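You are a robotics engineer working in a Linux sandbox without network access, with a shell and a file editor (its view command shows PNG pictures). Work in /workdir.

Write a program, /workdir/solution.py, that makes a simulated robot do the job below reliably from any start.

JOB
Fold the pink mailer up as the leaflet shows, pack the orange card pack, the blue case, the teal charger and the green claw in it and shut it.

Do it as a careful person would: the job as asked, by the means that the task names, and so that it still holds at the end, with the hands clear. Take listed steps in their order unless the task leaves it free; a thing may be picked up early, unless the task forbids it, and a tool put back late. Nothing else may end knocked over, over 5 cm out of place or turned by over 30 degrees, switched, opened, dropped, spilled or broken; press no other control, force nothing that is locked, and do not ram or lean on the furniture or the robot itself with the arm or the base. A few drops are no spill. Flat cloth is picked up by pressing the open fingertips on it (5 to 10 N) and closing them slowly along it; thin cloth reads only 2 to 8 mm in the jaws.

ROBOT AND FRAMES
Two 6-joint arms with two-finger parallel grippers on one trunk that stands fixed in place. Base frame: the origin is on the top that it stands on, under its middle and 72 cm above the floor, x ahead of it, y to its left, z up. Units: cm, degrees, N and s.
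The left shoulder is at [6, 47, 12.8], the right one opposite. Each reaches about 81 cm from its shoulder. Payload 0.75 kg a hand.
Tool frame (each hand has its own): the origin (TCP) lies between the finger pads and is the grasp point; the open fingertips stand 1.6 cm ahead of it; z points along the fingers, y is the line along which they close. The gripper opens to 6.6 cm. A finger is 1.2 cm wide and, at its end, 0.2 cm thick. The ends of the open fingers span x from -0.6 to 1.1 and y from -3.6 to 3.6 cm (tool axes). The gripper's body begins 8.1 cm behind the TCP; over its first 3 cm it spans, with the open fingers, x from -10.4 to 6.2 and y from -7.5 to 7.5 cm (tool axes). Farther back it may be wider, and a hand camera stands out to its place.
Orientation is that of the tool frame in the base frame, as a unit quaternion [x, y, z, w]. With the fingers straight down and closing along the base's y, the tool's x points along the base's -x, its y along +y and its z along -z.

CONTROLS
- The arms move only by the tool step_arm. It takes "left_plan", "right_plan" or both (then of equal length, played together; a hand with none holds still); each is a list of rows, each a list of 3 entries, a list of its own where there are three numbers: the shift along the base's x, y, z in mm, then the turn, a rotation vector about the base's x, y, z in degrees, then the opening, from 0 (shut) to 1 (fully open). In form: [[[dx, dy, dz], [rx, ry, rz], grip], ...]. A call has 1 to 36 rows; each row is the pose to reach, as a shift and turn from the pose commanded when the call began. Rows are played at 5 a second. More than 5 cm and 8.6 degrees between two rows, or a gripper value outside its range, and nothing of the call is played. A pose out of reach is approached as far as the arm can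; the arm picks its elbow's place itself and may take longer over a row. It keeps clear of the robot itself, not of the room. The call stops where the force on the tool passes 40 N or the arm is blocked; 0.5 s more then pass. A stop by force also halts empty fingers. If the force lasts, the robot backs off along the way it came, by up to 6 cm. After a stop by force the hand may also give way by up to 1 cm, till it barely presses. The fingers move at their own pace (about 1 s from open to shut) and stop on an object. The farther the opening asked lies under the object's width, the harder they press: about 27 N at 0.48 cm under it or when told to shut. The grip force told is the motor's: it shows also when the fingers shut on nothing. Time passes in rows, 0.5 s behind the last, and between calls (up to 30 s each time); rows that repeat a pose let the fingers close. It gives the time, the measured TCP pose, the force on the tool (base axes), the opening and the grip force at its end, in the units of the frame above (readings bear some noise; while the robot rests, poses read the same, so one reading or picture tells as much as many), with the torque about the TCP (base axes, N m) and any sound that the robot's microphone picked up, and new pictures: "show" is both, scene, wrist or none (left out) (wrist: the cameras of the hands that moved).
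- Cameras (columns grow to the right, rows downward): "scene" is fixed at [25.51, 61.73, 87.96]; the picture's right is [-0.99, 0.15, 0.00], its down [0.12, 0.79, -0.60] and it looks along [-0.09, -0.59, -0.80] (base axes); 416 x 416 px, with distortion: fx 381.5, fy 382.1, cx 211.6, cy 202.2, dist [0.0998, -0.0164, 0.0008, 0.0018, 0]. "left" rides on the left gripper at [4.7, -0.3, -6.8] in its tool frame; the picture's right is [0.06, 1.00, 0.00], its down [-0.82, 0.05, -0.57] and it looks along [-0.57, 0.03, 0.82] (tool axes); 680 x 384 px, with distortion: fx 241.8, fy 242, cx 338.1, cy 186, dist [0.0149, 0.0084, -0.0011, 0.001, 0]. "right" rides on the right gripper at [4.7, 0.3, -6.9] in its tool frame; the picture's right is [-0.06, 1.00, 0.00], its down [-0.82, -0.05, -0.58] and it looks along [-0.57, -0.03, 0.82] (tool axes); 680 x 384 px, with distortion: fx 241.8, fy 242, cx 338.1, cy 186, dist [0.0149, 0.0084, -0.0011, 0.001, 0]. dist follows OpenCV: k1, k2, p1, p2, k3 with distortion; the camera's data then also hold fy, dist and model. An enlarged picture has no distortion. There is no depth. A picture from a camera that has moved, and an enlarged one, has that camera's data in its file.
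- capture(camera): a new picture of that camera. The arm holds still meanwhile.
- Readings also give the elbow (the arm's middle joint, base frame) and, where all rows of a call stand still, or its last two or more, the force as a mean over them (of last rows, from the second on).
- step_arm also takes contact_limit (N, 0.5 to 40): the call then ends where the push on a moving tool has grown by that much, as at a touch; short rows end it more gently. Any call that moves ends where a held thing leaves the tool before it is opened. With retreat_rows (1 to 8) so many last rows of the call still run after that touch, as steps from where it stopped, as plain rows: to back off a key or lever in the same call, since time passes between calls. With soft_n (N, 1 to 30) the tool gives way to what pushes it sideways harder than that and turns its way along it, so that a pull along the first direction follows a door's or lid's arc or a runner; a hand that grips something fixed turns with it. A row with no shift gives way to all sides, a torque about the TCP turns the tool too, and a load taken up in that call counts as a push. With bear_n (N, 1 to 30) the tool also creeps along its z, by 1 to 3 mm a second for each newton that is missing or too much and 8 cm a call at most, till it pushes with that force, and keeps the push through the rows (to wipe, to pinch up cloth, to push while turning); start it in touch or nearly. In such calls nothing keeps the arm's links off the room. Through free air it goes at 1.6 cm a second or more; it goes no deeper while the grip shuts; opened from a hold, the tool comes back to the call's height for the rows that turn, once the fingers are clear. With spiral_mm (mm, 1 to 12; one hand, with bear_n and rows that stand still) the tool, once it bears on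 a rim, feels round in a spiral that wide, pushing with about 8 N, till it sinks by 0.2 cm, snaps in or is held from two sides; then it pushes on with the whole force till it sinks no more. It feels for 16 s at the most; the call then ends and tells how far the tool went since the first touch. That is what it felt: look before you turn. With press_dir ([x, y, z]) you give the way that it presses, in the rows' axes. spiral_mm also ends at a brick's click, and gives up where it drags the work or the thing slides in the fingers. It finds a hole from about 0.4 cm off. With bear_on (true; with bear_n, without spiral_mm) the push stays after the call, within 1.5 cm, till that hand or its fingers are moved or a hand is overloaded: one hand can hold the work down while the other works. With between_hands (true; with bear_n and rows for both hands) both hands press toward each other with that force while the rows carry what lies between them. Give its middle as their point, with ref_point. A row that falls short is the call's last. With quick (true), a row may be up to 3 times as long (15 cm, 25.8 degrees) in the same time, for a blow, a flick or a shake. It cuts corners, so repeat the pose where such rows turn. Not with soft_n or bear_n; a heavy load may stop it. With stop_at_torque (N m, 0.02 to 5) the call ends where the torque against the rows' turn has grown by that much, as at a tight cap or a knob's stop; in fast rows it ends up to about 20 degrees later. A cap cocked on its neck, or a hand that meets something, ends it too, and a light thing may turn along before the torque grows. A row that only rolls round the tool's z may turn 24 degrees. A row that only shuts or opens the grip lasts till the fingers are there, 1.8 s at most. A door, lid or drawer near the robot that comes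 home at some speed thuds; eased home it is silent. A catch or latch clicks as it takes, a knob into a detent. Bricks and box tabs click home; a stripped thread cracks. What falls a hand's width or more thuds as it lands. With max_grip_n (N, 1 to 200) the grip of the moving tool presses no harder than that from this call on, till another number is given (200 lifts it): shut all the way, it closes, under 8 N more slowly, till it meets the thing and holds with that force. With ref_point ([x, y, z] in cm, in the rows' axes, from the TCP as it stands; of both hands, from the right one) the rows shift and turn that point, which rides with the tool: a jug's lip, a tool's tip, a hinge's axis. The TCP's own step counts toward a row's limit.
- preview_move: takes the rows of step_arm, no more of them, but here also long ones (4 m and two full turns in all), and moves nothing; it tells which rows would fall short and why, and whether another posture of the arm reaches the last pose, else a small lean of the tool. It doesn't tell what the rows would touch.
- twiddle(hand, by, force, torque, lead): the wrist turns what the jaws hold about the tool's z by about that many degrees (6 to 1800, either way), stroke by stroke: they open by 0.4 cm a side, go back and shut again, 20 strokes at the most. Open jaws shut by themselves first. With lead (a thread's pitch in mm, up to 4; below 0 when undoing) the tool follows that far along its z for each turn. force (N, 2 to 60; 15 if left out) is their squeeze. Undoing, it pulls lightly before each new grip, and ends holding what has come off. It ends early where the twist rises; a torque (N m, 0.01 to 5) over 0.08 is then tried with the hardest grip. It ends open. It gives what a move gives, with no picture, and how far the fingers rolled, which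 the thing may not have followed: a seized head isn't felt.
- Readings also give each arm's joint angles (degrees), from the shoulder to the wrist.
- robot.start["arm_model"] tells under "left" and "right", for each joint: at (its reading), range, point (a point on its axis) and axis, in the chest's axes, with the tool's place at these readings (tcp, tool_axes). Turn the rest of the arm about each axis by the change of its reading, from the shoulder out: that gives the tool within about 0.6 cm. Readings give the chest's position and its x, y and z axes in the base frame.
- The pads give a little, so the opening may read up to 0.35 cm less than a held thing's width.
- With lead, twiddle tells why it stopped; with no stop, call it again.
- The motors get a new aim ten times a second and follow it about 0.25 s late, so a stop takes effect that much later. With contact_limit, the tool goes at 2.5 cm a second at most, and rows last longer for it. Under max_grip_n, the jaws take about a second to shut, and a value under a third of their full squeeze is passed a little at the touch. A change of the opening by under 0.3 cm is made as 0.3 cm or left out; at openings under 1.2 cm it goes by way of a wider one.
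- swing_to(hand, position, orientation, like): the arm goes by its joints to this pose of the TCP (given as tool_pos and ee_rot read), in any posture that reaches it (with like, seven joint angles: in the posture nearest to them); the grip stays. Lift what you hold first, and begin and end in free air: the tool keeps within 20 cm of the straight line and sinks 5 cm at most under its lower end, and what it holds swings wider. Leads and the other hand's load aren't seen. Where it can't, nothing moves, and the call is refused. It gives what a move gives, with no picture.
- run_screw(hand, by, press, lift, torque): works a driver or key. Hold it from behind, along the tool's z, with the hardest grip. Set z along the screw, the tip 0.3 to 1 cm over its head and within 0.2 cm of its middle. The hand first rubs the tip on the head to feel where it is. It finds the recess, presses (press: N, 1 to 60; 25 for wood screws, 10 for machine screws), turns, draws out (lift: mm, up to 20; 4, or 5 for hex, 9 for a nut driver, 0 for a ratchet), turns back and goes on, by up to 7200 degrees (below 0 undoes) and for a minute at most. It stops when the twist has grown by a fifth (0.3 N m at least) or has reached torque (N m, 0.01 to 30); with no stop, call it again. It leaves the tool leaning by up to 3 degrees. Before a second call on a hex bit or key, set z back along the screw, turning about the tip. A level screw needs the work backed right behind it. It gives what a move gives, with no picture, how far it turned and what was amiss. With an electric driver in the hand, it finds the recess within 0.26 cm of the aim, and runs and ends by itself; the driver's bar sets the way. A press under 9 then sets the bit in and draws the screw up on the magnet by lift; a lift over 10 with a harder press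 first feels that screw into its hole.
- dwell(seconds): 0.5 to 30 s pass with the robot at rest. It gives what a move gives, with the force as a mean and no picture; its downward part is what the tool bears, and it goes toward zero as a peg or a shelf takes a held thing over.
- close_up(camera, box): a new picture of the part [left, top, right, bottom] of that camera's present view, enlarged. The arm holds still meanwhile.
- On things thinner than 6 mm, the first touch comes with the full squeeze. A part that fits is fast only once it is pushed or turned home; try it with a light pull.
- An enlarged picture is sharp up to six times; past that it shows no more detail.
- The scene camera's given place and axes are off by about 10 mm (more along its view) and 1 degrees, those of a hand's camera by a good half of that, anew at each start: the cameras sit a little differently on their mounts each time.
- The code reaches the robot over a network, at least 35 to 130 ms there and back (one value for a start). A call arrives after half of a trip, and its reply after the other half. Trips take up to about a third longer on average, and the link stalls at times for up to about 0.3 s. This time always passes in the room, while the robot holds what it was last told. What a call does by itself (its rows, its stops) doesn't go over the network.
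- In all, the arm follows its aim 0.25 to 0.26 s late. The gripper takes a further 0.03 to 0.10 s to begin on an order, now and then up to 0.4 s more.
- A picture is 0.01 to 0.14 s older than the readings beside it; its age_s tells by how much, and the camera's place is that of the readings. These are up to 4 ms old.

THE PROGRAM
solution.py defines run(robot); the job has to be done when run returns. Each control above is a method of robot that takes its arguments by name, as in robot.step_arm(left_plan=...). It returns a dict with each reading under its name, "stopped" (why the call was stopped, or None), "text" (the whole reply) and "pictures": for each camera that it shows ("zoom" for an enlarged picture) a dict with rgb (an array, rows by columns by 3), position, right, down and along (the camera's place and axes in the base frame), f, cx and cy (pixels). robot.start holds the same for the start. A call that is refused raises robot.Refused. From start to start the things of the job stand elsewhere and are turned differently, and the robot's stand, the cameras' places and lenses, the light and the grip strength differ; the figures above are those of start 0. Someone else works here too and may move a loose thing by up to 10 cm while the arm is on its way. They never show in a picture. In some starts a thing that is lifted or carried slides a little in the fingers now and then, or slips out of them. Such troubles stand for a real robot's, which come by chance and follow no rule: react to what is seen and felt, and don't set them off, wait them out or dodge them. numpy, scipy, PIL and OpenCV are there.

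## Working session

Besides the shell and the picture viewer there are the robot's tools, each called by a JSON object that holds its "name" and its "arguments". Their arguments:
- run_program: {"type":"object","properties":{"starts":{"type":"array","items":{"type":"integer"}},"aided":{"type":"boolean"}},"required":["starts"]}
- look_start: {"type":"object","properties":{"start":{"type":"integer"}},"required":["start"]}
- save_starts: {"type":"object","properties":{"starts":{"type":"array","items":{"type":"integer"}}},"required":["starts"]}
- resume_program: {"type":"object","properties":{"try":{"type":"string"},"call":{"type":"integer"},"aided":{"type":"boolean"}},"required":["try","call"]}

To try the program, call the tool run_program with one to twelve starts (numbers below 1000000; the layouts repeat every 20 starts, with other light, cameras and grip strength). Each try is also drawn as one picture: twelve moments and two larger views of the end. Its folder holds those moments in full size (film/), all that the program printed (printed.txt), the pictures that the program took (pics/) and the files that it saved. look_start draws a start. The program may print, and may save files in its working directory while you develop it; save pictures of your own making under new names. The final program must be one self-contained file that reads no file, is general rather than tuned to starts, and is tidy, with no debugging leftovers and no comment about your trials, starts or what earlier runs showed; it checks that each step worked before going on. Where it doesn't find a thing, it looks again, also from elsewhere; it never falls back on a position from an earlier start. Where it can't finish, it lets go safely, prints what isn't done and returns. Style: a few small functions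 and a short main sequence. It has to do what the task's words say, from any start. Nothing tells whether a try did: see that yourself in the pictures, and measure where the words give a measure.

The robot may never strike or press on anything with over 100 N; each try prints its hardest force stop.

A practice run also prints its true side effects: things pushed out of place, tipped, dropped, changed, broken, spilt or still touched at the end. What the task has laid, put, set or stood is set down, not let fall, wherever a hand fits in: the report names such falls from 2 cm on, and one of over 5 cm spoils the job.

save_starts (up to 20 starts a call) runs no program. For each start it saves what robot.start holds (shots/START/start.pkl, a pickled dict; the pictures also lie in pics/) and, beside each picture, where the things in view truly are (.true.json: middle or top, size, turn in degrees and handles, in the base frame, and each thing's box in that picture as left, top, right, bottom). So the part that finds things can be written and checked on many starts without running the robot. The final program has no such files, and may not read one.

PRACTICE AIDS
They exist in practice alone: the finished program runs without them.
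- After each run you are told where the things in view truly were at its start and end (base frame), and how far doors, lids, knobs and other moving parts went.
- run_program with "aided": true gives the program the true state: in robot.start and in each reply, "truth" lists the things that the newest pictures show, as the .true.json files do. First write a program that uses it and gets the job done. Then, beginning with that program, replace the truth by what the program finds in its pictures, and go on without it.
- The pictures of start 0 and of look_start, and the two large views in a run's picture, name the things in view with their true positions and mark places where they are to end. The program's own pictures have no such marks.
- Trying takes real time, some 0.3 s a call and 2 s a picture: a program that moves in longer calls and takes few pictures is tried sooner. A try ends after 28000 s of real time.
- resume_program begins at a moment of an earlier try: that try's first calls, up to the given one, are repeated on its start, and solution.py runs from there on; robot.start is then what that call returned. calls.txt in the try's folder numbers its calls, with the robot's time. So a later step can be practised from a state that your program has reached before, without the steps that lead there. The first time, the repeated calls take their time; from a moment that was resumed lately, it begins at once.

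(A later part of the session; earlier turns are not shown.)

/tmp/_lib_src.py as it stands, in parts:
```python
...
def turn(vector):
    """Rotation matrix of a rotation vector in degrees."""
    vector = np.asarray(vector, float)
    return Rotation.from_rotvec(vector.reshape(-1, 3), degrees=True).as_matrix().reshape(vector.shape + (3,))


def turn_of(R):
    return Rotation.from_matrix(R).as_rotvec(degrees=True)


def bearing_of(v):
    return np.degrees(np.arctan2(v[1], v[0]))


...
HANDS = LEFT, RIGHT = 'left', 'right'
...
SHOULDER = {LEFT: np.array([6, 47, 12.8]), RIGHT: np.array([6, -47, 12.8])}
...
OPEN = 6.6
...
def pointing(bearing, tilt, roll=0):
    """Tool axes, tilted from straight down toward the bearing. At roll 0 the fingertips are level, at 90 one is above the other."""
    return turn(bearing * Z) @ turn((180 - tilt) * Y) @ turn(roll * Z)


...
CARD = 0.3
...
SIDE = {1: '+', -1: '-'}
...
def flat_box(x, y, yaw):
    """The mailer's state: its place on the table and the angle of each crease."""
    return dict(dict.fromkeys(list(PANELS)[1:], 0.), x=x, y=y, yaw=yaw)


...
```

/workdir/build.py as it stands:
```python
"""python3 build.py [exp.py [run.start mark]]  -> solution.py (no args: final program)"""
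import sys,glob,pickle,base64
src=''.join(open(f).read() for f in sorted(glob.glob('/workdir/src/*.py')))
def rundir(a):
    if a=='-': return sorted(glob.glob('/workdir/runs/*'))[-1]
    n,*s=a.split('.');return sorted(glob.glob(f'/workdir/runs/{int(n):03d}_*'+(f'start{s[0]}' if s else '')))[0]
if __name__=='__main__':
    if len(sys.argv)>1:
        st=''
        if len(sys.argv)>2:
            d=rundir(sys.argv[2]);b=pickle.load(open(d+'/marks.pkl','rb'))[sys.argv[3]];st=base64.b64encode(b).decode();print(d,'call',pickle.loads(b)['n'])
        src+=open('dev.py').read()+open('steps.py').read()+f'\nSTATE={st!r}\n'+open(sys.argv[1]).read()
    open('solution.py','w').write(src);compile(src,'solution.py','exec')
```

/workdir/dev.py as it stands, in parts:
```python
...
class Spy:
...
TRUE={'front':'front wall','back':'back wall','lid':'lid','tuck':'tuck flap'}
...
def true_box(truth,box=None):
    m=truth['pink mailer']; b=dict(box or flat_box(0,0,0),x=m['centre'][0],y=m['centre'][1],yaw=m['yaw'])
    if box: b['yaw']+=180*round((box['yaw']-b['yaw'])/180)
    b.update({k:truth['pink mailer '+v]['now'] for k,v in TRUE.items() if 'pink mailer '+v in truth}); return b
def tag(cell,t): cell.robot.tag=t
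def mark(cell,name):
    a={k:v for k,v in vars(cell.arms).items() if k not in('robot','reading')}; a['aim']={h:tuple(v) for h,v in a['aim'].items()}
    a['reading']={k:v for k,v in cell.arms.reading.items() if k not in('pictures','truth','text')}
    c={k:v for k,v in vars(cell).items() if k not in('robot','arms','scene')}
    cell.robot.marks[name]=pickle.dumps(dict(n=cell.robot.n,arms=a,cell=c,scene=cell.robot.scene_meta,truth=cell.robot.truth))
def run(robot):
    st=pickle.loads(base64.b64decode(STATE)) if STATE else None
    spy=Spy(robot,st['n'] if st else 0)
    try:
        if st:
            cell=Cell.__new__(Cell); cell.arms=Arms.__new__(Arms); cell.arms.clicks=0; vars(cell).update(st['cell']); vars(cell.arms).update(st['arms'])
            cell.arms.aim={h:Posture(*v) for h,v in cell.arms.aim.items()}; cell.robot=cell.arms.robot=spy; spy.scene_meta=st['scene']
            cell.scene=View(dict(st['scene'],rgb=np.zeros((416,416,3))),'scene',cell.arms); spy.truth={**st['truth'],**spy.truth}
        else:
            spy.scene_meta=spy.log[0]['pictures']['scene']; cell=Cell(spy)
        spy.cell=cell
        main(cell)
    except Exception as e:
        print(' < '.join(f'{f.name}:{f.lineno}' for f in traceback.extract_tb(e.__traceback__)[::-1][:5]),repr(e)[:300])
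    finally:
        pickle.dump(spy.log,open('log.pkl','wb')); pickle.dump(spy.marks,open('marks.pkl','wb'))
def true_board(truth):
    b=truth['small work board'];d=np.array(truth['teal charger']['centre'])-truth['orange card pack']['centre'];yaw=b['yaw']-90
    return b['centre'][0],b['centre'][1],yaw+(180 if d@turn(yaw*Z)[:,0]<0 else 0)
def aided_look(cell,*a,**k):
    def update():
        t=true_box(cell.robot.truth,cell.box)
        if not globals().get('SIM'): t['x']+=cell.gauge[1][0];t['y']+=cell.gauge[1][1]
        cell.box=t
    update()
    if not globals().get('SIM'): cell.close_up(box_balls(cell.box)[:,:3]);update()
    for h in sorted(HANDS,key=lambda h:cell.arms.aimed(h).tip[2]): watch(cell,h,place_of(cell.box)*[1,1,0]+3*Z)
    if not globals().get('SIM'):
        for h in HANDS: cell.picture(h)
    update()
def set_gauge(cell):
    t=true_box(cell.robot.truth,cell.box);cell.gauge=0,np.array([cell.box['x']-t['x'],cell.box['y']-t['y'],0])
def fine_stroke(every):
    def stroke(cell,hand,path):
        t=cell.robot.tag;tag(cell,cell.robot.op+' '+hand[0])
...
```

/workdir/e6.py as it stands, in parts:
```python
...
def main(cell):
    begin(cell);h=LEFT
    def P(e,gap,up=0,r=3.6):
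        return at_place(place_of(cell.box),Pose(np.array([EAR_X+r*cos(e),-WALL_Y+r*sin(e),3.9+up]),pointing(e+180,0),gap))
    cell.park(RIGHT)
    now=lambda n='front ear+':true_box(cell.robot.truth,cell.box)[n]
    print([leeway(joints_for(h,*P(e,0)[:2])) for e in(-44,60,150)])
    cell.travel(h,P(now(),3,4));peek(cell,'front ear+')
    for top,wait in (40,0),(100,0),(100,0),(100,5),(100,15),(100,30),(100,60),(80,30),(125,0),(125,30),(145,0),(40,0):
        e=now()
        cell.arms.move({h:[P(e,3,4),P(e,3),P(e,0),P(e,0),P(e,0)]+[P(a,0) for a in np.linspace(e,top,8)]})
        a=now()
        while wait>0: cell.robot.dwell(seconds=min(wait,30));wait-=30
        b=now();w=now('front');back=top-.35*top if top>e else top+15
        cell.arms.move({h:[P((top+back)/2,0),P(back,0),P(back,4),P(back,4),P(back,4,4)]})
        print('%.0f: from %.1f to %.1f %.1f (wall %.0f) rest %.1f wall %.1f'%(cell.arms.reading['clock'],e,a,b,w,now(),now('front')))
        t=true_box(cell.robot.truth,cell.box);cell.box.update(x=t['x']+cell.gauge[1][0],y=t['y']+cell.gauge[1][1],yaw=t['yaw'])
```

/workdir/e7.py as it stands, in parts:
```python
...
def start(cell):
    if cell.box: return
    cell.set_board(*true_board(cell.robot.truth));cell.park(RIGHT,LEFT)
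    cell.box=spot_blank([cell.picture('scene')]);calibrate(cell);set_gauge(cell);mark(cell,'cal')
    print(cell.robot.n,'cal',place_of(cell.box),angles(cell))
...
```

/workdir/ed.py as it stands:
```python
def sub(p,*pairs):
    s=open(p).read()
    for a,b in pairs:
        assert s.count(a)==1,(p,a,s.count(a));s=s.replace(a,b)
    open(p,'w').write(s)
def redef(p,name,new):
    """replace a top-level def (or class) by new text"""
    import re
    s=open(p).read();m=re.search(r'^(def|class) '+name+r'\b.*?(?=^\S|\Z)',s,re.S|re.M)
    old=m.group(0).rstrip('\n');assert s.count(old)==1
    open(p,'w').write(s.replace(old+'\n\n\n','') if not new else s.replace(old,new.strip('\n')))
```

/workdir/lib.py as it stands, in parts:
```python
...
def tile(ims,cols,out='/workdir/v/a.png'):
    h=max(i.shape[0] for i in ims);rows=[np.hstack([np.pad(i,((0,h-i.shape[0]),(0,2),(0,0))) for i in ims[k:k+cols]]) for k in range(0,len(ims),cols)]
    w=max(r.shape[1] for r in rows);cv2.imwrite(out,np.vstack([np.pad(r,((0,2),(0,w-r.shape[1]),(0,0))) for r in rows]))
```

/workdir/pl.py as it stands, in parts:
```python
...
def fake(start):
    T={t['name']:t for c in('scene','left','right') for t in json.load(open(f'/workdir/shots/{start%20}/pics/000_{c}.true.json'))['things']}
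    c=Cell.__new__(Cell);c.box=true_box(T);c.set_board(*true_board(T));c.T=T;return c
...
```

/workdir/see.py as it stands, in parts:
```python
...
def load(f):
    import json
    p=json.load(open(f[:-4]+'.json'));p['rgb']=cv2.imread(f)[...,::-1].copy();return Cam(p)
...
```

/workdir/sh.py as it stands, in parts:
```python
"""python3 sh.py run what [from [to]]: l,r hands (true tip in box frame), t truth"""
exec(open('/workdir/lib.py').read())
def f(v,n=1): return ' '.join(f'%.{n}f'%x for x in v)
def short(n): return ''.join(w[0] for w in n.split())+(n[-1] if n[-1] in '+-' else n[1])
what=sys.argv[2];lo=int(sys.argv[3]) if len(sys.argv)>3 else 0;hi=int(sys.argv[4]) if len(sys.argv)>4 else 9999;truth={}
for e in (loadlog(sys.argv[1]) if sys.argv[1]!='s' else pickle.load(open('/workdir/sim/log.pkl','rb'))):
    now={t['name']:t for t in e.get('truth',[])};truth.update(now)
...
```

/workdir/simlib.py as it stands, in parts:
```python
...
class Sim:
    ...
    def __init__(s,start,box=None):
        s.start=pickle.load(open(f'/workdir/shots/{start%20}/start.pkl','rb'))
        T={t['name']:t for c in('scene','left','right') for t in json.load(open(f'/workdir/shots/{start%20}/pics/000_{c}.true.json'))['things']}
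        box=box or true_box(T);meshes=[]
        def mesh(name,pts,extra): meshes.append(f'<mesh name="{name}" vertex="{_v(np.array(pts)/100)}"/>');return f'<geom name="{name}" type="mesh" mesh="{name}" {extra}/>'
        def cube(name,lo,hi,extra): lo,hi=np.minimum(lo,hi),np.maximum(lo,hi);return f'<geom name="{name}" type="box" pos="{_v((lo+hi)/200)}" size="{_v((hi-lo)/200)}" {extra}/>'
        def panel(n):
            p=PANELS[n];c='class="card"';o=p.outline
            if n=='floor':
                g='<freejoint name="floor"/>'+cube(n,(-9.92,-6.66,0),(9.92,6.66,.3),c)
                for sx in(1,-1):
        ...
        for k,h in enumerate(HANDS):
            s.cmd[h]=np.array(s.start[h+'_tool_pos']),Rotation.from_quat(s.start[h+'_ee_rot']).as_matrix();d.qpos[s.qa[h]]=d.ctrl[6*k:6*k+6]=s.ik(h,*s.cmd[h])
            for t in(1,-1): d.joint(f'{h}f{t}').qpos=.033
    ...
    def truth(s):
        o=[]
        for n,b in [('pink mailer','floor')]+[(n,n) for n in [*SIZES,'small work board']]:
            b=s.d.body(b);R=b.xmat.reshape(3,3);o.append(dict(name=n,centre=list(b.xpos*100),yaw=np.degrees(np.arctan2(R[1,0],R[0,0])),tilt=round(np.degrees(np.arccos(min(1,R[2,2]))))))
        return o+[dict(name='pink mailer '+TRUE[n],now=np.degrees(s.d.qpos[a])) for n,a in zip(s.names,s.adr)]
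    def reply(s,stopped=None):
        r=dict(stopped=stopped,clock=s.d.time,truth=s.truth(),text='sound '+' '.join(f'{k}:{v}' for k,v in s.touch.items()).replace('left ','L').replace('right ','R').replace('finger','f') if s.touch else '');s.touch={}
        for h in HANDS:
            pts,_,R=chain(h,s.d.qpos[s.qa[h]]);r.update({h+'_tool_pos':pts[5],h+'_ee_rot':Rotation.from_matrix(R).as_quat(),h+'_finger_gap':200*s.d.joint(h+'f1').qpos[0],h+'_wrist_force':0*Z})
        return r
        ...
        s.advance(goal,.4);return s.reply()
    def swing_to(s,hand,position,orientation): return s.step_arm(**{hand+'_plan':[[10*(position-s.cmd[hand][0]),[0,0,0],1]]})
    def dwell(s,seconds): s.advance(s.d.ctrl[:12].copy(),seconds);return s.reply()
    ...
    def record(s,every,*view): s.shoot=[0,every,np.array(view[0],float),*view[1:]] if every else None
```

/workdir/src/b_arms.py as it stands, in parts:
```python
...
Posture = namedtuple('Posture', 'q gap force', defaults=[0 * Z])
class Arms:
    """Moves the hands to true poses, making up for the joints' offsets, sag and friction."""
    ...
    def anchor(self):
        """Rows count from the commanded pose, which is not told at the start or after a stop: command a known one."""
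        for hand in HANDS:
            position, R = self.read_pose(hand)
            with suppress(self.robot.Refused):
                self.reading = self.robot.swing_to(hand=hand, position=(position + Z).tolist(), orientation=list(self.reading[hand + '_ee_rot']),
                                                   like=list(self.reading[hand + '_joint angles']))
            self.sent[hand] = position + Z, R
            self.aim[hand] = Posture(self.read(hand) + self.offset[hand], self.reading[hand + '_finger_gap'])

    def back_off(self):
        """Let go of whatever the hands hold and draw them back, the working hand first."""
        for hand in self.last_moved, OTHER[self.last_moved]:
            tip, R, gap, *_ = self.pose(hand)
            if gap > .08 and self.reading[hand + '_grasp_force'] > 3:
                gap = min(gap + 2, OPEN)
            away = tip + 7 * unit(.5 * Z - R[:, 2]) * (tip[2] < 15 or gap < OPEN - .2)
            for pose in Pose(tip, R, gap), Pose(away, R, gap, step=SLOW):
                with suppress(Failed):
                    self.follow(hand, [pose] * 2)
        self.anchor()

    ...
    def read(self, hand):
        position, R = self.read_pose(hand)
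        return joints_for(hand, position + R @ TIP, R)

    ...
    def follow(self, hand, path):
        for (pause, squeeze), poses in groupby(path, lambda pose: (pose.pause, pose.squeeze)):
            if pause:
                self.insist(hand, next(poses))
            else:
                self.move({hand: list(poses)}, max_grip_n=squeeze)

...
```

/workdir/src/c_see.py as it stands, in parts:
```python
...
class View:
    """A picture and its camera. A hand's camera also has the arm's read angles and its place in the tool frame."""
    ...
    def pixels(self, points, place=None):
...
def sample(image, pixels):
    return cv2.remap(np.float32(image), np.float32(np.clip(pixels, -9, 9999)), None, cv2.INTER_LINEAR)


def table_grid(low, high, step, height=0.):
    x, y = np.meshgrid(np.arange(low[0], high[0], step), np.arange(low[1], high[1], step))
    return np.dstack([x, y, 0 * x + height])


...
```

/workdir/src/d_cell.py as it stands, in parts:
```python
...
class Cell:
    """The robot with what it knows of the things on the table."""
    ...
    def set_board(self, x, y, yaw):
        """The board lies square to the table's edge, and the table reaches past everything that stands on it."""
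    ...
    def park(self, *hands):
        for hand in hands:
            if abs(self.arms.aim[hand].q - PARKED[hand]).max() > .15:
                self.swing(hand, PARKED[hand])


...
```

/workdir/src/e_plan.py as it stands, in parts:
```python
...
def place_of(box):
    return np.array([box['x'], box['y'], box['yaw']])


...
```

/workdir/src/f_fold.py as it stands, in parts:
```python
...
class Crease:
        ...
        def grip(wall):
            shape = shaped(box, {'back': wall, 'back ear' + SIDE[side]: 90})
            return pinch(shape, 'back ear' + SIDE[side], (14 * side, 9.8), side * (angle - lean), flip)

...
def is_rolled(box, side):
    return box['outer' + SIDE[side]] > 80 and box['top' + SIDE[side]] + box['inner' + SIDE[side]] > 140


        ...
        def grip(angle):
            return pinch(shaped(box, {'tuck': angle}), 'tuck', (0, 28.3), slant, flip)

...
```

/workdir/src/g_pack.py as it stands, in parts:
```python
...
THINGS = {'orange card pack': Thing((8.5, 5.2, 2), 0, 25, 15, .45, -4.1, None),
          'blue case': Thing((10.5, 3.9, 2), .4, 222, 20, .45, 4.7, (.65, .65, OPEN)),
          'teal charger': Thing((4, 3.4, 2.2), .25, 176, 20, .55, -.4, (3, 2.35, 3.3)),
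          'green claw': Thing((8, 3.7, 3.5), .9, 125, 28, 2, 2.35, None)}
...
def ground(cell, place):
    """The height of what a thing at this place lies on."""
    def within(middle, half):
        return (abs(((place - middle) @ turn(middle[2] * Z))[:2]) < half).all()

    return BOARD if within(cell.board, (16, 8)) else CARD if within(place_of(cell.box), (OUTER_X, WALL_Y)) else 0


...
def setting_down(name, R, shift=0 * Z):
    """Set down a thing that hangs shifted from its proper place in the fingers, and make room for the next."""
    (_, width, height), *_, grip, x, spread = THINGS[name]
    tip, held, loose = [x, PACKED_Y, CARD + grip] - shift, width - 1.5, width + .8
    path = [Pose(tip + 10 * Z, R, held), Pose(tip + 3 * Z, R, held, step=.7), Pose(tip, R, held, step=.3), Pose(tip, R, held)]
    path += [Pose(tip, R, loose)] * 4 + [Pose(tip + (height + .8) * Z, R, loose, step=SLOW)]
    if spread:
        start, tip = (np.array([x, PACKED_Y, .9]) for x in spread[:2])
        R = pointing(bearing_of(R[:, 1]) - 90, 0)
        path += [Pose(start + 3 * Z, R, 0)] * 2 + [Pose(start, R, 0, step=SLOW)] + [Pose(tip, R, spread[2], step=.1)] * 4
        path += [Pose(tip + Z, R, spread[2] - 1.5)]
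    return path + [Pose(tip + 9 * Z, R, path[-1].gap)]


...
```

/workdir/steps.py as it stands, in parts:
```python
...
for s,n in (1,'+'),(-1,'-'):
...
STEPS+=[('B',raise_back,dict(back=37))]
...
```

```bash
cd /workdir; cp dev.py dev_v1.py; python3 - <<'E'
s=open('dev.py').read()
head=s[:s.index('def tag(cell,t)')]
open('dev.py','w').write(head+'''def tag(cell,t): cell.robot.tag=t
def note(cell,*a): cell.robot.notes.append(' '.join(map(str,(cell.robot.n,*a))))
def mark(cell):
    a={k:v for k,v in vars(cell.arms).items() if k not in('robot','reading')}; a['aim']={h:tuple(v) for h,v in a['aim'].items()}
    a['reading']={k:v for k,v in cell.arms.reading.items() if k not in('pictures','truth','text')}
    c={k:v for k,v in vars(cell).items() if k not in('robot','arms','scene','furniture')}
    cell.robot.marks[str(cell.robot.n)]=pickle.dumps(dict(n=cell.robot.n,arms=a,cell=c,scene=cell.robot.scene_meta,truth=cell.robot.truth))
_job,_init=run,Cell.__init__
def _resumed_init(cell,spy):
    st=spy.state
    if st:
        cell.arms=Arms.__new__(Arms); vars(cell.arms).update(clicks=0,last_moved=LEFT); vars(cell).update(unsure=[],locked=[],packed=[],setbacks=0)
        vars(cell).update(st['cell']); vars(cell.arms).update(st['arms'])
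        cell.arms.aim={h:Posture(*v) for h,v in cell.arms.aim.items()}; cell.robot=cell.arms.robot=spy; spy.scene_meta=st['scene']
        cell.scene=View(dict(st['scene'],rgb=np.zeros((416,416,3))),'scene',cell.arms); spy.truth={**st['truth'],**spy.truth}
        cell.set_board(*(cell.board if hasattr(cell,'board') else true_board(spy.truth)))
    else:
        spy.scene_meta=spy.log[0]['pictures']['scene']; _init(cell,spy)
    spy.cell=cell
Cell.__init__=_resumed_init
def run(robot):
    st=pickle.loads(base64.b64decode(STATE)) if STATE else None
    spy=Spy(robot,st['n'] if st else 0);spy.state=st;spy.notes=[];spy.op='';globals()['SPY']=spy
    try: _job(spy)
    except Enough: pass
    except Exception as e:
        print(' < '.join(f'{f.name}:{f.lineno}' for f in traceback.extract_tb(e.__traceback__)[::-1][:5]),repr(e)[:300])
    finally:
        pickle.dump(spy.log,open('log.pkl','wb')); pickle.dump(spy.marks,open('marks.pkl','wb')); open('notes.txt','w').write('\\n'.join(spy.notes)+'\\n')
class Enough(Exception): pass
_print=print
def print(*a,**k):
    if 'SPY' in globals() and not globals().get('LOUD'):
        SPY.notes.append(' '.join(map(str,(SPY.n,'!!',*a))))
        if not str(a[0]).startswith('Stopped') and ' < ' not in str(a[0]): return
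    _print(*a,**k)
def true_board(truth):
    b=truth['small work board'];d=np.array(truth['teal charger']['centre'])-truth['orange card pack']['centre'];yaw=b['yaw']-90
    return b['centre'][0],b['centre'][1],yaw+(180 if d@turn(yaw*Z)[:,0]<0 else 0)
def short(n): return ''.join(w[0] for w in n.split())+(n[-1] if n[-1] in '+-' else n[1:2])
def items(cell):
    T=cell.robot.truth;b=true_box(T,cell.box);R=turn(b['yaw']*Z)
    return ' | '.join(n[0]+' %.1f %.1f %.1f %d t%d'%(*((np.array(T[n]['centre'])-[b['x'],b['y'],0])@R),(T[n]['yaw']-b['yaw'])%180,T[n]['tilt']) for n in THINGS if n in T)
def wrap(f):
    old=globals()[f.__name__]
    return lambda *a,**k:f(old,*a,**k)
def compare(cell,what):
    spy=cell.robot;b=cell.box;old=vars(spy).get('old',{});spy.old=dict(b)
    if 'pink mailer' not in spy.truth: return note(cell,what,place_of(b).round(1),*[f'{short(k)}{b[k]:.0f}' for k in TRUE if abs(b[k]-old.get(k,0))>4])
    fresh={t['name'] for e in spy.log[-3:] for t in e.get('truth',[])};t=true_box(spy.truth,b)
    note(cell,what,'%.0f %.0f %.0f'%tuple(place_of(b)),'e %.1f %.1f %.0f'%tuple(place_of(b)-place_of(t)),
         *[f'{short(k)}{b[k]:.0f}'+(f'({t[k]:.0f})' if 'pink mailer '+v in fresh else '(?)') for k,v in TRUE.items() if abs(b[k]-old.get(k,0))>4 or ('pink mailer '+v in fresh and abs(b[k]-t[k])>4)])
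@wrap
def survey(old,cell):
    if cell.box: return
    old(cell);compare(cell,'survey');mark(cell)
    if 'small work board' in cell.robot.truth: note(cell,'board',cell.board,np.array(true_board(cell.robot.truth)))
@wrap
def look(old,cell):
    tag(cell,'')
    try: old(cell)
    finally: compare(cell,'  look')
    mark(cell)
@wrap
def glance(old,cell):
    b=cell.box
    try: old(cell)
    finally:
        if cell.box is not b: compare(cell,'  GLANCE')
@wrap
def see_to(old,cell,step,is_done,act,**k):
    if globals().get('UNTIL') and UNTIL in step: raise Enough
    if is_done(): return
    note(cell,'==',step,'t%.0f'%cell.arms.reading['clock']);cell.robot.op=short(step.split(' the ')[-1])
    old(cell,step,is_done,act,**k);mark(cell)
    if step.startswith('pack') and 'pink mailer' in cell.robot.truth: note(cell,'  ',items(cell))
@wrap
def lock_side(old,cell,side):
    if 'outer'+SIDE[side] not in cell.locked: old(cell,side);mark(cell)
@wrap
def slide(old,cell,goal):
    note(cell,'  slide','%.0f %.0f %.0f'%tuple(goal));tag(cell,'slide');old(cell,goal)
@wrap
def arrange(old,cell,work):
    p=old(cell,work)
    note(cell,'  plan %.2f'%p.cost,p.worker[0],'p',[i for i,q in enumerate(work.paths) if q is p.path],'h',[i for i,q in enumerate(work.holds) if q is p.hold]);return p
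EVERY=0
def stroke(cell,hand,path):
    tag(cell,cell.robot.op+' '+hand[0])
    for i in range(0,len(path),EVERY or 999): cell.arms.follow(hand,path[i:i+(EVERY or 999)])
    tag(cell,'')
''')
from ed import *
sub('build.py',("open('dev.py').read()+open('steps.py').read()","open('dev.py').read()"))
sub('sh.py',("def short(n): return ''.join(w[0] for w in n.split())+(n[-1] if n[-1] in '+-' else n[1])\n",""))
sub('simlib.py',("def swing_to(s,hand,position,orientation): return s.step_arm(**{hand+'_plan':[[10*(position-s.cmd[hand][0]),[0,0,0],1]]})",
"def swing_to(s,hand,position,orientation,like): return s.step_arm(**{hand+'_plan':[[10*(position-s.cmd[hand][0]),turn_of(Rotation.from_quat(orientation).as_matrix()@s.cmd[hand][1].T),s.grip[hand]]]})"),
("h+'_wrist_force':0*Z})","h+'_wrist_force':0*Z,h+'_joint angles':[0]*7,h+'_grasp_force':max(0,-s.d.actuator_force[12+2*HANDS.index(h)])})"),
("r=dict(stopped=stopped,","r=dict(heard='click, click' if any('click' in k for k in s.touch) else None,stopped=stopped,"))
E
cat > blind.py <<'E'
# replaces the seeing by the truth of my own simulators
def _survey(cell):
    cell.box=true_box(cell.robot.truth);cell.set_board(*true_board(cell.robot.truth));cell.park(RIGHT,LEFT);compare(cell,'survey')
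    if globals().get('BOX'):
        cell.locked=[n+SIDE[s] for s in SIDE if is_rolled(cell.box,s) and not BOX.get('unlocked') for n in('outer','top','inner','front ear','back ear')];cell.packed=list(THINGS)*bool(BOX.get('packed'))
survey=_survey
Cell.picture=Cell.close_up=lambda s,c:None
def see_mailer(views,box,*a): return true_box(SPY.truth,box) if SIM else box
def support(*a): return 500
def see_thing(cell,view,name): t=cell.robot.truth[name];return np.array([*t['centre'][:2],t['yaw']+90*(name[0]=='t')])
def lies_inside(cell,view,name): return not SIM or ground(cell,see_thing(cell,view,name))==CARD
def shift_in_hand(*a): return 0*Z
E
cat > fake.py <<'E'
"""python3 fake.py starts: the whole program on a robot that just goes where it is told"""
exec(open('/workdir/lib.py').read());exec(open('/workdir/blind.py').read())
import os
SIM=False;STATE=''
class Fake:
    class Refused(Exception): pass
    def __init__(s,start):
        s.start=pickle.load(open(f'/workdir/shots/{start%20}/start.pkl','rb'))
        s.start['truth']=[t for c in('scene','left','right') for t in json.load(open(f'/workdir/shots/{start%20}/pics/000_{c}.true.json'))['things']]
        s.cmd={h:(np.array(s.start[h+'_tool_pos']),Rotation.from_quat(s.start[h+'_ee_rot']).as_matrix()) for h in HANDS};s.grip={h:1 for h in HANDS};s.t=0
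    def reply(s,heard=None):
        r=dict(stopped=None,clock=s.t,text='',heard=heard)
        for h in HANDS: r.update({h+'_tool_pos':s.cmd[h][0],h+'_ee_rot':Rotation.from_matrix(s.cmd[h][1]).as_quat(),h+'_finger_gap':max(.3,s.grip[h]*OPEN),h+'_grasp_force':20*(s.grip[h]<.7),h+'_joint angles':[0]*7})
        return r
    def step_arm(s,**kw):
        for h in HANDS:
            if h+'_plan' in kw: p,r,s.grip[h]=kw[h+'_plan'][-1];s.cmd[h]=s.cmd[h][0]+np.array(p)/10,turn(r)@s.cmd[h][1];n=len(kw[h+'_plan'])
        s.t+=.6+.2*n;return s.reply('click, click' if kw.get('max_grip_n')==4 else None)
    def swing_to(s,hand,position,orientation,like): s.cmd[hand]=np.array(position),Rotation.from_quat(orientation).as_matrix();return s.reply()
if __name__=='__main__':
  for st in sys.argv[1:]:
    os.makedirs(f'/workdir/sim/f{st}',exist_ok=True);os.chdir(f'/workdir/sim/f{st}');t=time.time();r=Fake(int(st));run(r);o=''
    for l in SPY.notes:
        w=l.split()[1:]
        if w[0]=='==': o+=' '+short(' '.join(w[1:-1]).split(' the ')[-1])+':'
        if w[0]=='slide': o+='[%s]'%' '.join(w[1:])
        if w[0]=='plan': o+=w[2]+w[1][:3]
        if w[0]=='!!': o+='<'+' '.join(w[1:]).split(': ')[-1][:22]+'>'
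        if w[0]=='survey': o+='(%s)'%' '.join(w[1:4])
    _print(st,o,'| %d calls %.0f s, cpu %.0f'%(SPY.n,r.t,time.time()-t),flush=True)
E
cat > simrun.py <<'E'
"""python3 simrun.py start ["python statements"]"""
exec(open('/workdir/lib.py').read());exec(open('/workdir/simlib.py').read());exec(open('/workdir/blind.py').read())
STATE='';SIM=True
def stage(place,n,**more):
    b=flat_box(*place)
    for d in [dict(front=88),{'back ear+':88,'back ear-':88},dict(back=37),{'front ear+':88,'front ear-':88},{'outer+':90,'top+':90,'inner+':90,'back':88},{'outer-':90,'top-':90,'inner-':90},dict(packed=True),{'wing+':90,'wing-':90},dict(tuck=60)][:n]: b.update(d)
    return b|{k.replace('P','+').replace('M','-').replace('_',' '):v for k,v in more.items()}
exec(' '.join(sys.argv[2:]))
sim=Sim(int(sys.argv[1]),globals().get('BOX'));os.chdir('/workdir/sim');t=time.time()
if globals().get('REC'): sim.record(*REC)
run(sim);_print(*SPY.notes,'sim %.0f s in %.0f s'%(sim.d.time,time.time()-t),sep='\n')
if sim.film: tile([sim.film[int(i)] for i in np.unique(np.linspace(0,len(sim.film)-1,globals().get('FRAMES',15)).round())],5)
E
export OMP_NUM_THREADS=1 OPENBLAS_NUM_THREADS=1; (timeout 550 python3 fake.py 10 1 > /tmp/f1.txt 2>&1 & timeout 550 python3 fake.py 19 5 > /tmp/f2.txt 2>&1; wait); cat /tmp/f1.txt /tmp/f2.txt
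```

```text
Stopped: packing the blue case did not work. Not done: pack the blue case, pack the teal charger, pack the green claw, shut the mailer.
10 (20 -2 107) fr:[22 -4 127]l0.0 fr:l0.3 be-:r0.0 be-:r0.0 be+:[28 -16 117]l0.0 be+:l0.1 ba:[26 -6 217]r0.0 fe-:[26 0 217]l0.0 fe+:[26 -4 317]r0.0 laso:[18 -10 317]r0.0[26 -4 317]r0.5 laso:[28 -4 267]l0.0[16 2 117]r0.2 ocpr:l0.0 bcl:<no place on the table ><no place on the table ><no place on the table ><no place on the table ><no place on the table ><no place on the table ><no place on the table ><pack the blue case, pa> | 347 calls 980 s, cpu 35
Stopped: packing the blue case did not work. Not done: pack the blue case, pack the teal charger, pack the green claw, shut the mailer.
1 (22 -15 46) fr:r0.2 fr:r0.3 be+:l0.1 be+:[24 -24 46]l0.0 be-:[22 -22 16]r0.0 be-:r0.0 ba:[12 -10 -104]r0.0 fe-:[12 -10 -134]l0.0 fe+:[26 -14 -244]l0.0 laso:[20 -8 -204]r0.0[30 -8 -244]r0.3 laso:[24 -20 -274]l0.0[12 -10 -294]l0.2 ocpr:[16 2 -264]l0.0 bcl:<no place on the table ><no place on the table ><no place on the table ><no place on the table ><no place on the table ><no place on the table ><no place on the table ><pack the blue case, pa> | 353 calls 1016 s, cpu 32
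Stopped: packing the blue case did not work. Not done: pack the blue case, pack the teal charger, pack the green claw, shut the mailer.
19 (13 -28 59) fr:[16 -24 99]r0.3 fr:[16 -22 99]r0.2 be-:[18 -10 139]r0.1 be-:r0.0 be+:[22 -24 49]l0.0 be+:l0.7 ba:[40 -4 -131][40 -4 -131]r0.7 fe+:r0.2 fe-:[18 -10 -221]r0.0 laso:[16 -10 -201]r0.1[34 -12 -131]l0.4 laso:[8 -22 -291]l0.2[20 -8 -398]r1.5<no free way for the le>r1.7<no free way for the le>r2.1<no free way for the le>r2.2<no free way for the le>r2.6<no free way for the le>[44 4 -488]r1.7 ocpr:[40 34 -488]l0.0 bcl:<no place on the table ><no place on the table ><no place on the table ><no place on the table ><no place on the table ><no place on the table ><no place on the table ><pack the blue case, pa> | 423 calls 1149 s, cpu 48
Stopped: packing the blue case did not work. Not done: pack the blue case, pack the teal charger, pack the green claw, shut the mailer.
5 (18 -19 64) fr:[18 -24 64]r0.3 fr:[20 -24 64]r0.3 be+:l0.1 be+:l0.2 be-:[14 -24 14]r0.0 be-:[20 -24 14]r0.1 ba:[12 -16 -106][10 -16 -114]r1.1 fe-:[18 -12 -224]r0.0 fe+:[24 -14 -244]l0.0 laso:l0.4[28 -14 -244]l1.3 laso:[20 -6 -244]r0.0r0.3 ocpr:[16 2 -244]l0.0 bcl:<no place on the table ><no place on the table ><no place on the table ><no place on the table ><no place on the table ><no place on the table ><no place on the table ><pack the blue case, pa> | 363 calls 1045 s, cpu 42
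```

```bash
cd /workdir; python3 - <<'E'
from ed import *
sub('src/g_pack.py',("        R = pointing(bearing_of(R[:, 1]) - 90, 0)\n",""))
E
cat > fk.sh <<'E'
#!/bin/bash
export OMP_NUM_THREADS=1 OPENBLAS_NUM_THREADS=1
printf '%s\n' "$@" | xargs -P2 -n1 python3 /workdir/fake.py 2>&1 | grep -v ^Stopped | sort -n
E
chmod +x fk.sh; timeout 570 ./fk.sh $(seq 0 19)
```

```text
0 (19 -2 53) fr:[24 -14 53]r0.0 fr:r0.2 be+:l0.0 be+:[24 -16 53]l0.0 be-:[26 -12 33]r0.0 be-:r0.0 ba:[26 -8 -37]l0.0 fe+:[26 -6 -37]r0.0 fe-:[30 -12 -77]l0.0 laso:l0.4[30 -8 -257]r0.1 laso:[30 -8 -277]l0.0[14 -10 -297]l0.2 ocpr:[16 4 -277]l0.0 bcl:l0.0 tce:l0.0 gcr:l0.0 w+:[20 -12 -297]l0.3 w-:[20 8 -237]r0.4 tu:[26 6 -237]l0.2 li:l0.0 | 403 calls 1189 s, cpu 46
1 (22 -15 46) fr:r0.2 fr:r0.3 be+:l0.1 be+:[24 -24 46]l0.0 be-:[22 -22 16]r0.0 be-:r0.0 ba:[12 -10 -104]r0.0 fe-:[12 -10 -134]l0.0 fe+:[26 -14 -244]l0.0 laso:[20 -8 -204]r0.0[30 -8 -244]r0.3 laso:[24 -20 -274]l0.0[12 -10 -294]l0.2 ocpr:[16 2 -264]l0.0 bcl:l0.0 tce:<the teal charger is ou><the teal charger is ou><the teal charger is ou><the teal charger is ou><the teal charger is ou><the teal charger is ou><the teal charger is ou><pack the teal charger,> | 364 calls 1063 s, cpu 27
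2 (19 -8 117) fr:[20 -8 117]l0.2 fr:l0.2 be-:[20 -8 137]r0.0 be-:r0.0 be+:[24 -16 77]l0.0 be+:l0.0 ba:[22 -10 -63]l0.0 fe-:[26 -16 -83]l0.0 fe+:[24 -14 -243]l0.0 laso:[20 -14 -243]r0.1[28 -10 -263][20 -8 -139]l0.4 laso:[20 -6 -149]r0.1[22 -4 -139]r0.5 ocpr:l0.1<no free way for the le>l0.4<no free way for the le>l0.2<no free way for the le>l0.7<no free way for the le>l0.8<no free way for the le>l0.8<no free way for the le>l1.3<no free way for the le><pack the orange card p> | 352 calls 971 s, cpu 42
3 (18 -8 113) fr:[20 -8 123]l0.1 fr:l0.2 be-:[20 -8 143]r0.0 be-:r0.0 be+:[24 -16 73]l0.0 be+:l0.0 ba:[22 -10 233]r0.0 fe-:l0.1 fe+:[24 -14 113]l0.0 laso:[22 -14 113]r0.0[20 -10 223]l0.4 laso:[20 -10 203]r0.1[16 -10 63]l0.3 ocpr:[16 2 103]l0.0<no free way for the le>l0.1<no free way for the le>l0.1<no free way for the le>l0.6<no free way for the le>l0.7<no free way for the le>l0.6<no free way for the le>l1.2<no free way for the le><pack the orange card p> | 348 calls 976 s, cpu 36
4 (17 -26 48) fr:[18 -22 58]r0.3 fr:r0.4 be+:l0.1 be+:l0.0 be-:[16 -22 18]r0.0 be-:r0.5 ba:[12 -16 -112]r0.9 fe-:l0.3 fe+:[26 -14 -242]l0.0 laso:l0.3[24 -14 -252]l1.3 laso:[22 -4 -232]r0.0r0.6 ocpr:[18 2 -232]l0.0 bcl:l0.0 tce:<no place on the table ><no place on the table ><no place on the table ><no place on the table ><no place on the table ><no place on the table ><no place on the table ><pack the teal charger,> | 329 calls 882 s, cpu 29
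5 (18 -19 64) fr:[18 -24 64]r0.3 fr:[20 -24 64]r0.3 be+:l0.1 be+:l0.2 be-:[14 -24 14]r0.0 be-:[20 -24 14]r0.1 ba:[12 -16 -106][10 -16 -114]r1.1 fe-:[18 -12 -224]r0.0 fe+:[24 -14 -244]l0.0 laso:l0.4[28 -14 -244]l1.3 laso:[20 -6 -244]r0.0r0.3 ocpr:[16 2 -244]l0.0 bcl:l0.0 tce:<no place on the table ><no place on the table ><no place on the table ><no place on the table ><no place on the table ><no place on the table ><no place on the table ><pack the teal charger,> | 374 calls 1093 s, cpu 43
6 (20 -19 7) fr:[20 -16 27]r0.1 fr:r0.3 be-:r0.0 be-:r0.1 be+:l0.2 be+:[18 -20 7]r0.0 ba:[12 -10 -113]r0.0 fe-:l0.4 fe+:[28 -14 -243]l0.0 laso:[22 -4 -213]r0.0[28 -12 -253]r0.4 laso:[22 -20 -283]l0.0[12 -10 -293]l0.2 ocpr:[16 2 -263]l0.0 bcl:l0.0 tce:<the teal charger is ou><the teal charger is ou><the teal charger is ou><the teal charger is ou><the teal charger is ou><the teal charger is ou><the teal charger is ou><pack the teal charger,> | 360 calls 1046 s, cpu 31
7 (24 -21 74) fr:r0.3 fr:r0.2 be+:l0.0 be+:l0.0 be-:[24 -4 124]r0.0 be-:r0.0 ba:[12 -10 254]r0.0 fe-:[10 -12 224]l0.0 fe+:[30 -14 124]l0.0 laso:[22 -6 144]r0.0[28 -10 114]r0.4 laso:[26 -22 84]l0.0<no free way for the ri>l0.1[13 -11 64]l0.4 ocpr:[16 2 94]l0.0 bcl:l0.0 tce:<the teal charger is ou><the teal charger is ou><the teal charger is ou><the teal charger is ou><the teal charger is ou><the teal charger is ou><the teal charger is ou><pack the teal charger,> | 366 calls 1059 s, cpu 28
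8 (23 -2 111) fr:l0.2 fr:l0.2 be-:[26 -4 121]r0.0 be-:r0.0 be+:[28 -8 71]l0.0 be+:l0.0 ba:[26 -8 -39]l0.0 fe+:r0.0 fe-:[30 -12 -79]l0.0 laso:l0.3[30 -8 -259]r0.1 laso:[30 -8 -279]l0.0[14 -8 -299]l0.2 ocpr:[16 4 -269]l0.0 bcl:l0.0 tce:l0.0 gcr:l0.0 w+:[16 -8 -309]l0.3 w-:[16 6 -229]r0.3 tu:[24 -2 -249]l0.2 li:l0.1 | 388 calls 1165 s, cpu 36
9 (14 -24 58) fr:[18 -22 58]r0.3 fr:r0.4 be+:l0.1 be+:l0.0 be-:[16 -22 18]r0.0 be-:r0.5 ba:[12 -16 -112]r0.9 fe-:l0.3 fe+:[26 -14 -242]l0.0 laso:l0.3[24 -14 -252]l1.3 laso:[22 -4 -232]r0.0r0.6 ocpr:[18 2 -232]l0.0 bcl:l0.0 tce:<no place on the table ><no place on the table ><no place on the table ><no place on the table ><no place on the table ><no place on the table ><no place on the table ><pack the teal charger,> | 327 calls 878 s, cpu 31
10 (20 -2 107) fr:[22 -4 127]l0.0 fr:l0.3 be-:r0.0 be-:r0.0 be+:[28 -16 117]l0.0 be+:l0.1 ba:[26 -6 217]r0.0 fe-:[26 0 217]l0.0 fe+:[26 -4 317]r0.0 laso:[18 -10 317]r0.0[26 -4 317]r0.5 laso:[28 -4 267]l0.0[16 2 117]r0.2 ocpr:l0.0 bcl:l0.0 tce:l0.0 gcr:l0.0 w-:[24 8 117]r0.4 w+:[16 -12 57]l0.3 tu:[26 -2 107]l0.2 li:l0.1 | 396 calls 1206 s, cpu 42
11 (22 -18 71) fr:r0.2 fr:r0.2 be+:l0.0 be+:l0.0 be-:[26 -4 121]r0.0 be-:r0.0 ba:[12 -10 251]r0.0 fe-:[12 -12 231]l0.0 fe+:[30 -14 121]l0.0 laso:[22 -6 141]r0.0[28 -8 121]r0.5 laso:[22 -18 81]l0.0[12 -10 61]l0.2 ocpr:[16 2 91]l0.0 bcl:l0.0 tce:<the teal charger is ou><the teal charger is ou><the teal charger is ou><the teal charger is ou><the teal charger is ou><the teal charger is ou><the teal charger is ou><pack the teal charger,> | 358 calls 1030 s, cpu 26
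12 (28 -4 85) fr:[24 -14 85]r0.1 fr:r0.2 be+:l0.2 be+:l0.0 be-:[28 -4 115]r0.0 be-:r0.0 ba:[26 -4 215]r0.0 fe-:[26 2 215]l0.0 fe+:[26 -4 315]r0.0 laso:[22 -6 315]r0.0[28 -4 315]r0.5 laso:[28 -4 265]l0.0[18 -2 115]r0.2 ocpr:l0.3 bcl:l0.0 tce:l0.0 gcr:l0.0 w-:[26 8 115]r0.3 w+:[26 -8 65]l0.3 tu:[28 0 115]l0.2 li:l0.1 | 396 calls 1188 s, cpu 47
13 (24 -19 50) fr:[22 -20 50]r0.1 fr:r0.2 be+:l0.0 be+:l0.0 be-:[20 -20 20]r0.0 be-:r0.0 ba:[12 -10 -110]r0.0 fe-:[12 -12 -130]l0.0 fe+:[26 -16 -240]l0.0 laso:[20 -6 -210]r0.0[28 -8 -240]r0.4 laso:[20 -16 -280]l0.0[16 -10 -280]l0.4 ocpr:[16 2 -270]l0.0 bcl:l0.0 tce:<the teal charger is ou><the teal charger is ou><the teal charger is ou><the teal charger is ou><the teal charger is ou><the teal charger is ou><the teal charger is ou><pack the teal charger,> | 367 calls 1078 s, cpu 34
14 (14 -19 49) fr:[18 -22 59]r0.2 fr:r0.4 be+:l0.0 be+:l0.0 be-:[14 -24 9]r0.0 be-:[22 -10 119]r0.0 ba:[10 -14 239]r0.9 fe-:l0.2 fe+:[26 -16 119]l0.0 laso:l0.2[24 -14 109]l1.4 laso:[20 -4 119]r0.0r0.3 ocpr:[18 0 119]l0.0 bcl:l0.0 tce:<no place on the table ><no place on the table ><no place on the table ><no place on the table ><no place on the table ><no place on the table ><no place on the table ><pack the teal charger,> | 340 calls 934 s, cpu 30
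15 (24 -5 83) fr:[24 -14 83]r0.1 fr:r0.2 be+:l0.1 be+:l0.0 be-:[26 -12 33]r0.0 be-:r0.0 ba:[26 -8 -37]l0.0 fe+:[26 -6 -37]r0.0 fe-:[30 -12 -77]l0.0 laso:l0.4[30 -8 -257]r0.1 laso:[30 -8 -277]l0.0[14 -10 -297]l0.2 ocpr:[16 4 -277]l0.0 bcl:l0.0 tce:l0.0 gcr:l0.0 w+:[20 -12 -297]l0.3 w-:[20 8 -237]r0.4 tu:[26 6 -237]l0.2 li:l0.0 | 395 calls 1181 s, cpu 44
16 (15 -21 37) fr:[20 -22 87]r0.2 fr:r0.2 be+:l0.2 be+:l0.1 be-:[26 -10 127]r0.0 be-:r0.0 ba:r1.4 fe+:l0.1 fe-:r0.2 laso:[28 -14 127]l0.1[28 -14 117]l1.4 laso:[20 -6 117]r0.0r0.3 ocpr:[16 2 117]l0.0 bcl:l0.0 tce:<no place on the table ><no place on the table ><no place on the table ><no place on the table ><no place on the table ><no place on the table ><no place on the table ><pack the teal charger,> | 335 calls 931 s, cpu 29
17 (19 -20 31) fr:r0.5 fr:[20 -18 31]r0.3 be+:l0.1 be+:[20 -22 61]l0.0 be-:[20 -20 21]r0.0 be-:r0.0 ba:[12 -10 -109]r0.0 fe-:[12 -10 -139]l0.0 fe+:[30 -14 -236]l0.0 laso:[20 -6 -206]r0.0[28 -10 -246]r0.4 laso:[24 -20 -276]l0.0[12 -10 -296]l0.2 ocpr:[16 2 -266]l0.0 bcl:l0.0 tce:<the teal charger is ou><the teal charger is ou><the teal charger is ou><the teal charger is ou><the teal charger is ou><the teal charger is ou><the teal charger is ou><pack the teal charger,> | 373 calls 1094 s, cpu 36
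18 (24 -20 20) fr:r0.3 fr:r0.3 be-:r0.1 be-:r0.0 be+:[24 -22 50]l0.0 be+:l0.4 ba:[12 -10 -110][12 -10 -105]r0.0 fe-:[10 -12 -135]l0.0 fe+:[30 -14 -235]l0.0 laso:[20 -12 -235]r0.0[26 -14 -255]r0.7 laso:[24 -20 -275]l0.0[12 -8 -295]l0.3 ocpr:[14 18 -295]l0.0 bcl:l0.0 tce:<the teal charger is ou><the teal charger is ou><the teal charger is ou><the teal charger is ou><the teal charger is ou><the teal charger is ou><the teal charger is ou><pack the teal charger,> | 363 calls 1023 s, cpu 29
19 (13 -28 59) fr:[16 -24 99]r0.3 fr:[16 -22 99]r0.2 be-:[18 -10 139]r0.1 be-:r0.0 be+:[22 -24 49]l0.0 be+:l0.7 ba:[40 -4 -131][40 -4 -131]r0.7 fe+:r0.2 fe-:[18 -10 -221]r0.0 laso:[16 -10 -201]r0.1[34 -12 -131]l0.4 laso:[8 -22 -291]l0.2[20 -8 -398]r1.5<no free way for the le>r1.7<no free way for the le>r2.1<no free way for the le>r2.2<no free way for the le>r2.6<no free way for the le>[44 4 -488]r1.7 ocpr:[40 34 -488]l0.0 bcl:[38 32 -448]l0.0 tce:l0.0 gcr:l0.0 w+:[16 -16 -298][12 -14 -303]<neither hand can slide>[13 -15 -303]<neither hand can slide>[13 -13 -303]<neither hand can slide>[14 -13 -303]<neither hand can slide>[14 -14 -303]<neither hand can slide><shut the mailer.> | 438 calls 1257 s, cpu 47
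```

```bash
cd /workdir; cat > t9.py <<'E'
exec(open('lib.py').read())
for st in range(20):
    T={t['name']:t for c in('scene','left','right') for t in json.load(open(f'/workdir/shots/{st}/pics/000_{c}.true.json'))['things']}
    o='%d board %.0f %.0f %.0f'%(st,*true_board(T))
    for n in THINGS:
        c=np.array(T[n]['centre']);yaw=T[n]['yaw']+90*(n[0]=='t')
        o+=' | %s %.0f %.0f y%.0f'%(n[0],*c[:2],yaw%180)+''.join(' %s%.0f/%.0f'%(h[0],np.linalg.norm((c-SHOULDER[h])[:2]),(bearing_of(c-SHOULDER[h])-yaw+90)%180-90) for h in HANDS if n[0] in 'tg' or h==LEFT)
    print(o)
print(T['teal charger'])
E
python3 t9.py
```

```text
0 board 19 32 0 | o 8 32 y94 l15/2 | b 16 33 y84 l17/42 | t 31 33 y80 l29/70 r83/-7 | g 24 32 y98 l23/41 r81/-20
1 board 44 10 -45 | o 35 18 y49 l42/86 | b 42 12 y39 l50/-84 | t 52 1 y35 l65/-80 r67/11 | g 46 6 y53 l57/82 r67/-0
2 board 14 28 0 | o 2 28 y94 l20/-14 | b 11 28 y84 l20/21 | t 26 28 y80 l28/56 r77/-5 | g 18 27 y98 l24/24 r75/-18
3 board 14 28 0 | o 2 28 y94 l20/-14 | b 11 28 y84 l20/21 | t 26 28 y80 l28/56 r77/-5 | g 18 27 y98 l24/24 r75/-18
4 board 40 6 -45 | o 32 14 y49 l42/79 | b 38 8 y39 l50/-89 | t 48 -2 y35 l65/-84 r62/12 | g 43 2 y53 l58/77 r62/0
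5 board 40 5 -47 | o 32 14 y47 l43/81 | b 39 7 y37 l51/-88 | t 48 -3 y33 l66/-83 r61/13 | g 43 2 y51 l59/78 r61/2
6 board 44 10 -45 | o 35 18 y49 l42/86 | b 42 12 y39 l50/-84 | t 52 1 y35 l65/-80 r67/11 | g 46 6 y53 l57/82 r67/-0
7 board 44 9 -42 | o 35 16 y52 l42/81 | b 42 11 y42 l51/-87 | t 53 1 y38 l66/-83 r67/8 | g 47 5 y56 l58/78 r66/-4
8 board 19 32 0 | o 8 32 y94 l15/2 | b 16 33 y84 l17/42 | t 31 33 y80 l29/70 r83/-7 | g 24 32 y98 l23/41 r81/-20
9 board 40 6 -45 | o 32 14 y49 l42/79 | b 38 8 y39 l50/-89 | t 48 -2 y35 l65/-84 r62/12 | g 43 2 y53 l58/77 r62/0
10 board 19 32 0 | o 8 32 y94 l15/2 | b 16 33 y84 l17/42 | t 31 33 y80 l29/70 r83/-7 | g 24 32 y98 l23/41 r81/-20
11 board 44 8 -45 | o 36 16 y49 l43/86 | b 43 11 y39 l52/-84 | t 53 0 y35 l66/-80 r67/10 | g 47 5 y53 l59/81 r66/-1
12 board 19 32 2 | o 8 32 y96 l15/-0 | b 16 32 y86 l18/39 | t 31 33 y82 l29/68 r83/-9 | g 24 32 y100 l23/39 r81/-23
13 board 44 10 -45 | o 35 18 y49 l42/86 | b 42 12 y39 l50/-84 | t 52 1 y35 l65/-80 r67/11 | g 46 6 y53 l57/82 r67/-0
14 board 40 6 -45 | o 32 14 y49 l42/79 | b 38 8 y39 l50/-89 | t 48 -2 y35 l65/-84 r62/12 | g 43 2 y53 l58/77 r62/0
15 board 19 32 0 | o 8 32 y94 l15/2 | b 16 33 y84 l17/42 | t 31 33 y80 l29/70 r83/-7 | g 24 32 y98 l23/41 r81/-20
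16 board 40 6 -45 | o 32 14 y49 l42/79 | b 38 8 y39 l50/-89 | t 48 -2 y35 l65/-84 r62/12 | g 43 2 y53 l58/77 r62/0
17 board 43 9 -46 | o 35 18 y48 l42/87 | b 42 12 y38 l50/-83 | t 52 1 y34 l65/-79 r66/12 | g 46 6 y52 l57/82 r66/1
18 board 42 12 -35 | o 32 18 y59 l39/73 | b 39 14 y49 l47/86 | t 51 5 y45 l62/-88 r69/4 | g 45 9 y63 l55/72 r68/-8
19 board 21 14 -44 | o 13 22 y50 l26/55 | b 19 16 y40 l34/73 | t 30 6 y36 l47/84 r58/30 | g 24 10 y54 l41/62 r60/19
{'name': 'teal charger', 'centre': [29.8, 5.9, 1.7], 'size': [3.4, 5.6, 2.2], 'yaw': 126.0, 'tilt': 0, 'foot_top_z': [0.6, 2.8]}
```

```bash
cd /workdir; python3 - <<'E'
exec(open('lib.py').read())
tile([cv2.imread(f'shots/{s}/pics/000_scene.png') for s in (1,2,19)],3)
E
```

```text
(no output)
```

View /workdir/v/a.png

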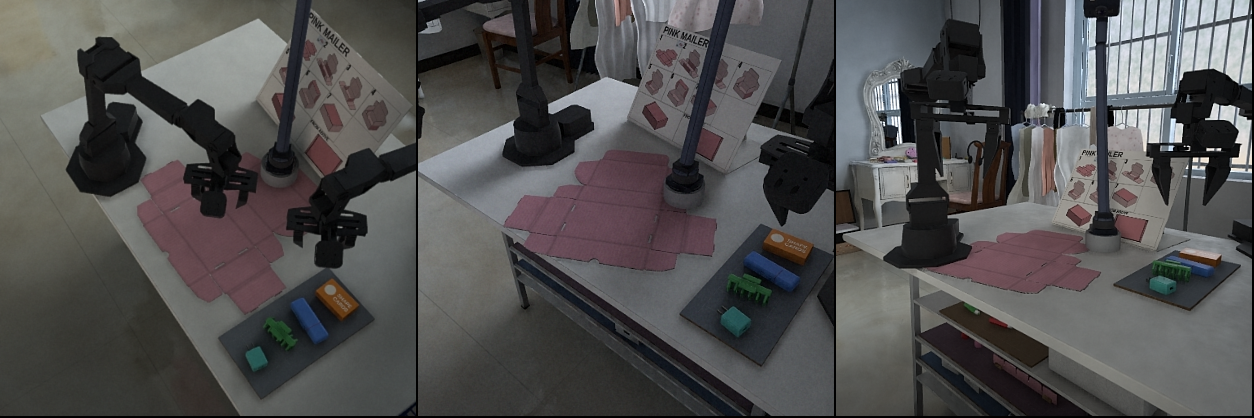

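```bash
cd /workdir; cat > t10.py <<'E'
exec(open('lib.py').read())
ims=[]
for st in (0,2,3,8,12,1,4,5,7,11,18,19):
    S=pickle.load(open(f'shots/{st}/start.pkl','rb'))
    T={t['name']:t for c in('scene','left','right') for t in json.load(open(f'/workdir/shots/{st}/pics/000_{c}.true.json'))['things']}
    v=View(S['pictures']['scene'],'scene',None);R=turn(true_board(T)[2]*Z)
    g=table_grid((-35,-45),(15,45),.25)
    im=np.clip(sample(v.rgb,v.pixels(g@R.T))[...,::-1]*1.6,0,255).astype('u1').copy()
    for x in range(-30,15,10):
        for y in range(-40,45,10): cv2.circle(im,(int((x+35)*4),int((y+45)*4)),2 if x or y else 4,(0,255,0),-1)
    cv2.putText(im,str(st),(3,15),0,.6,(0,255,255),2);ims.append(im)
tile(ims,6)
E
python3 t10.py
```

```text
(no output)
```

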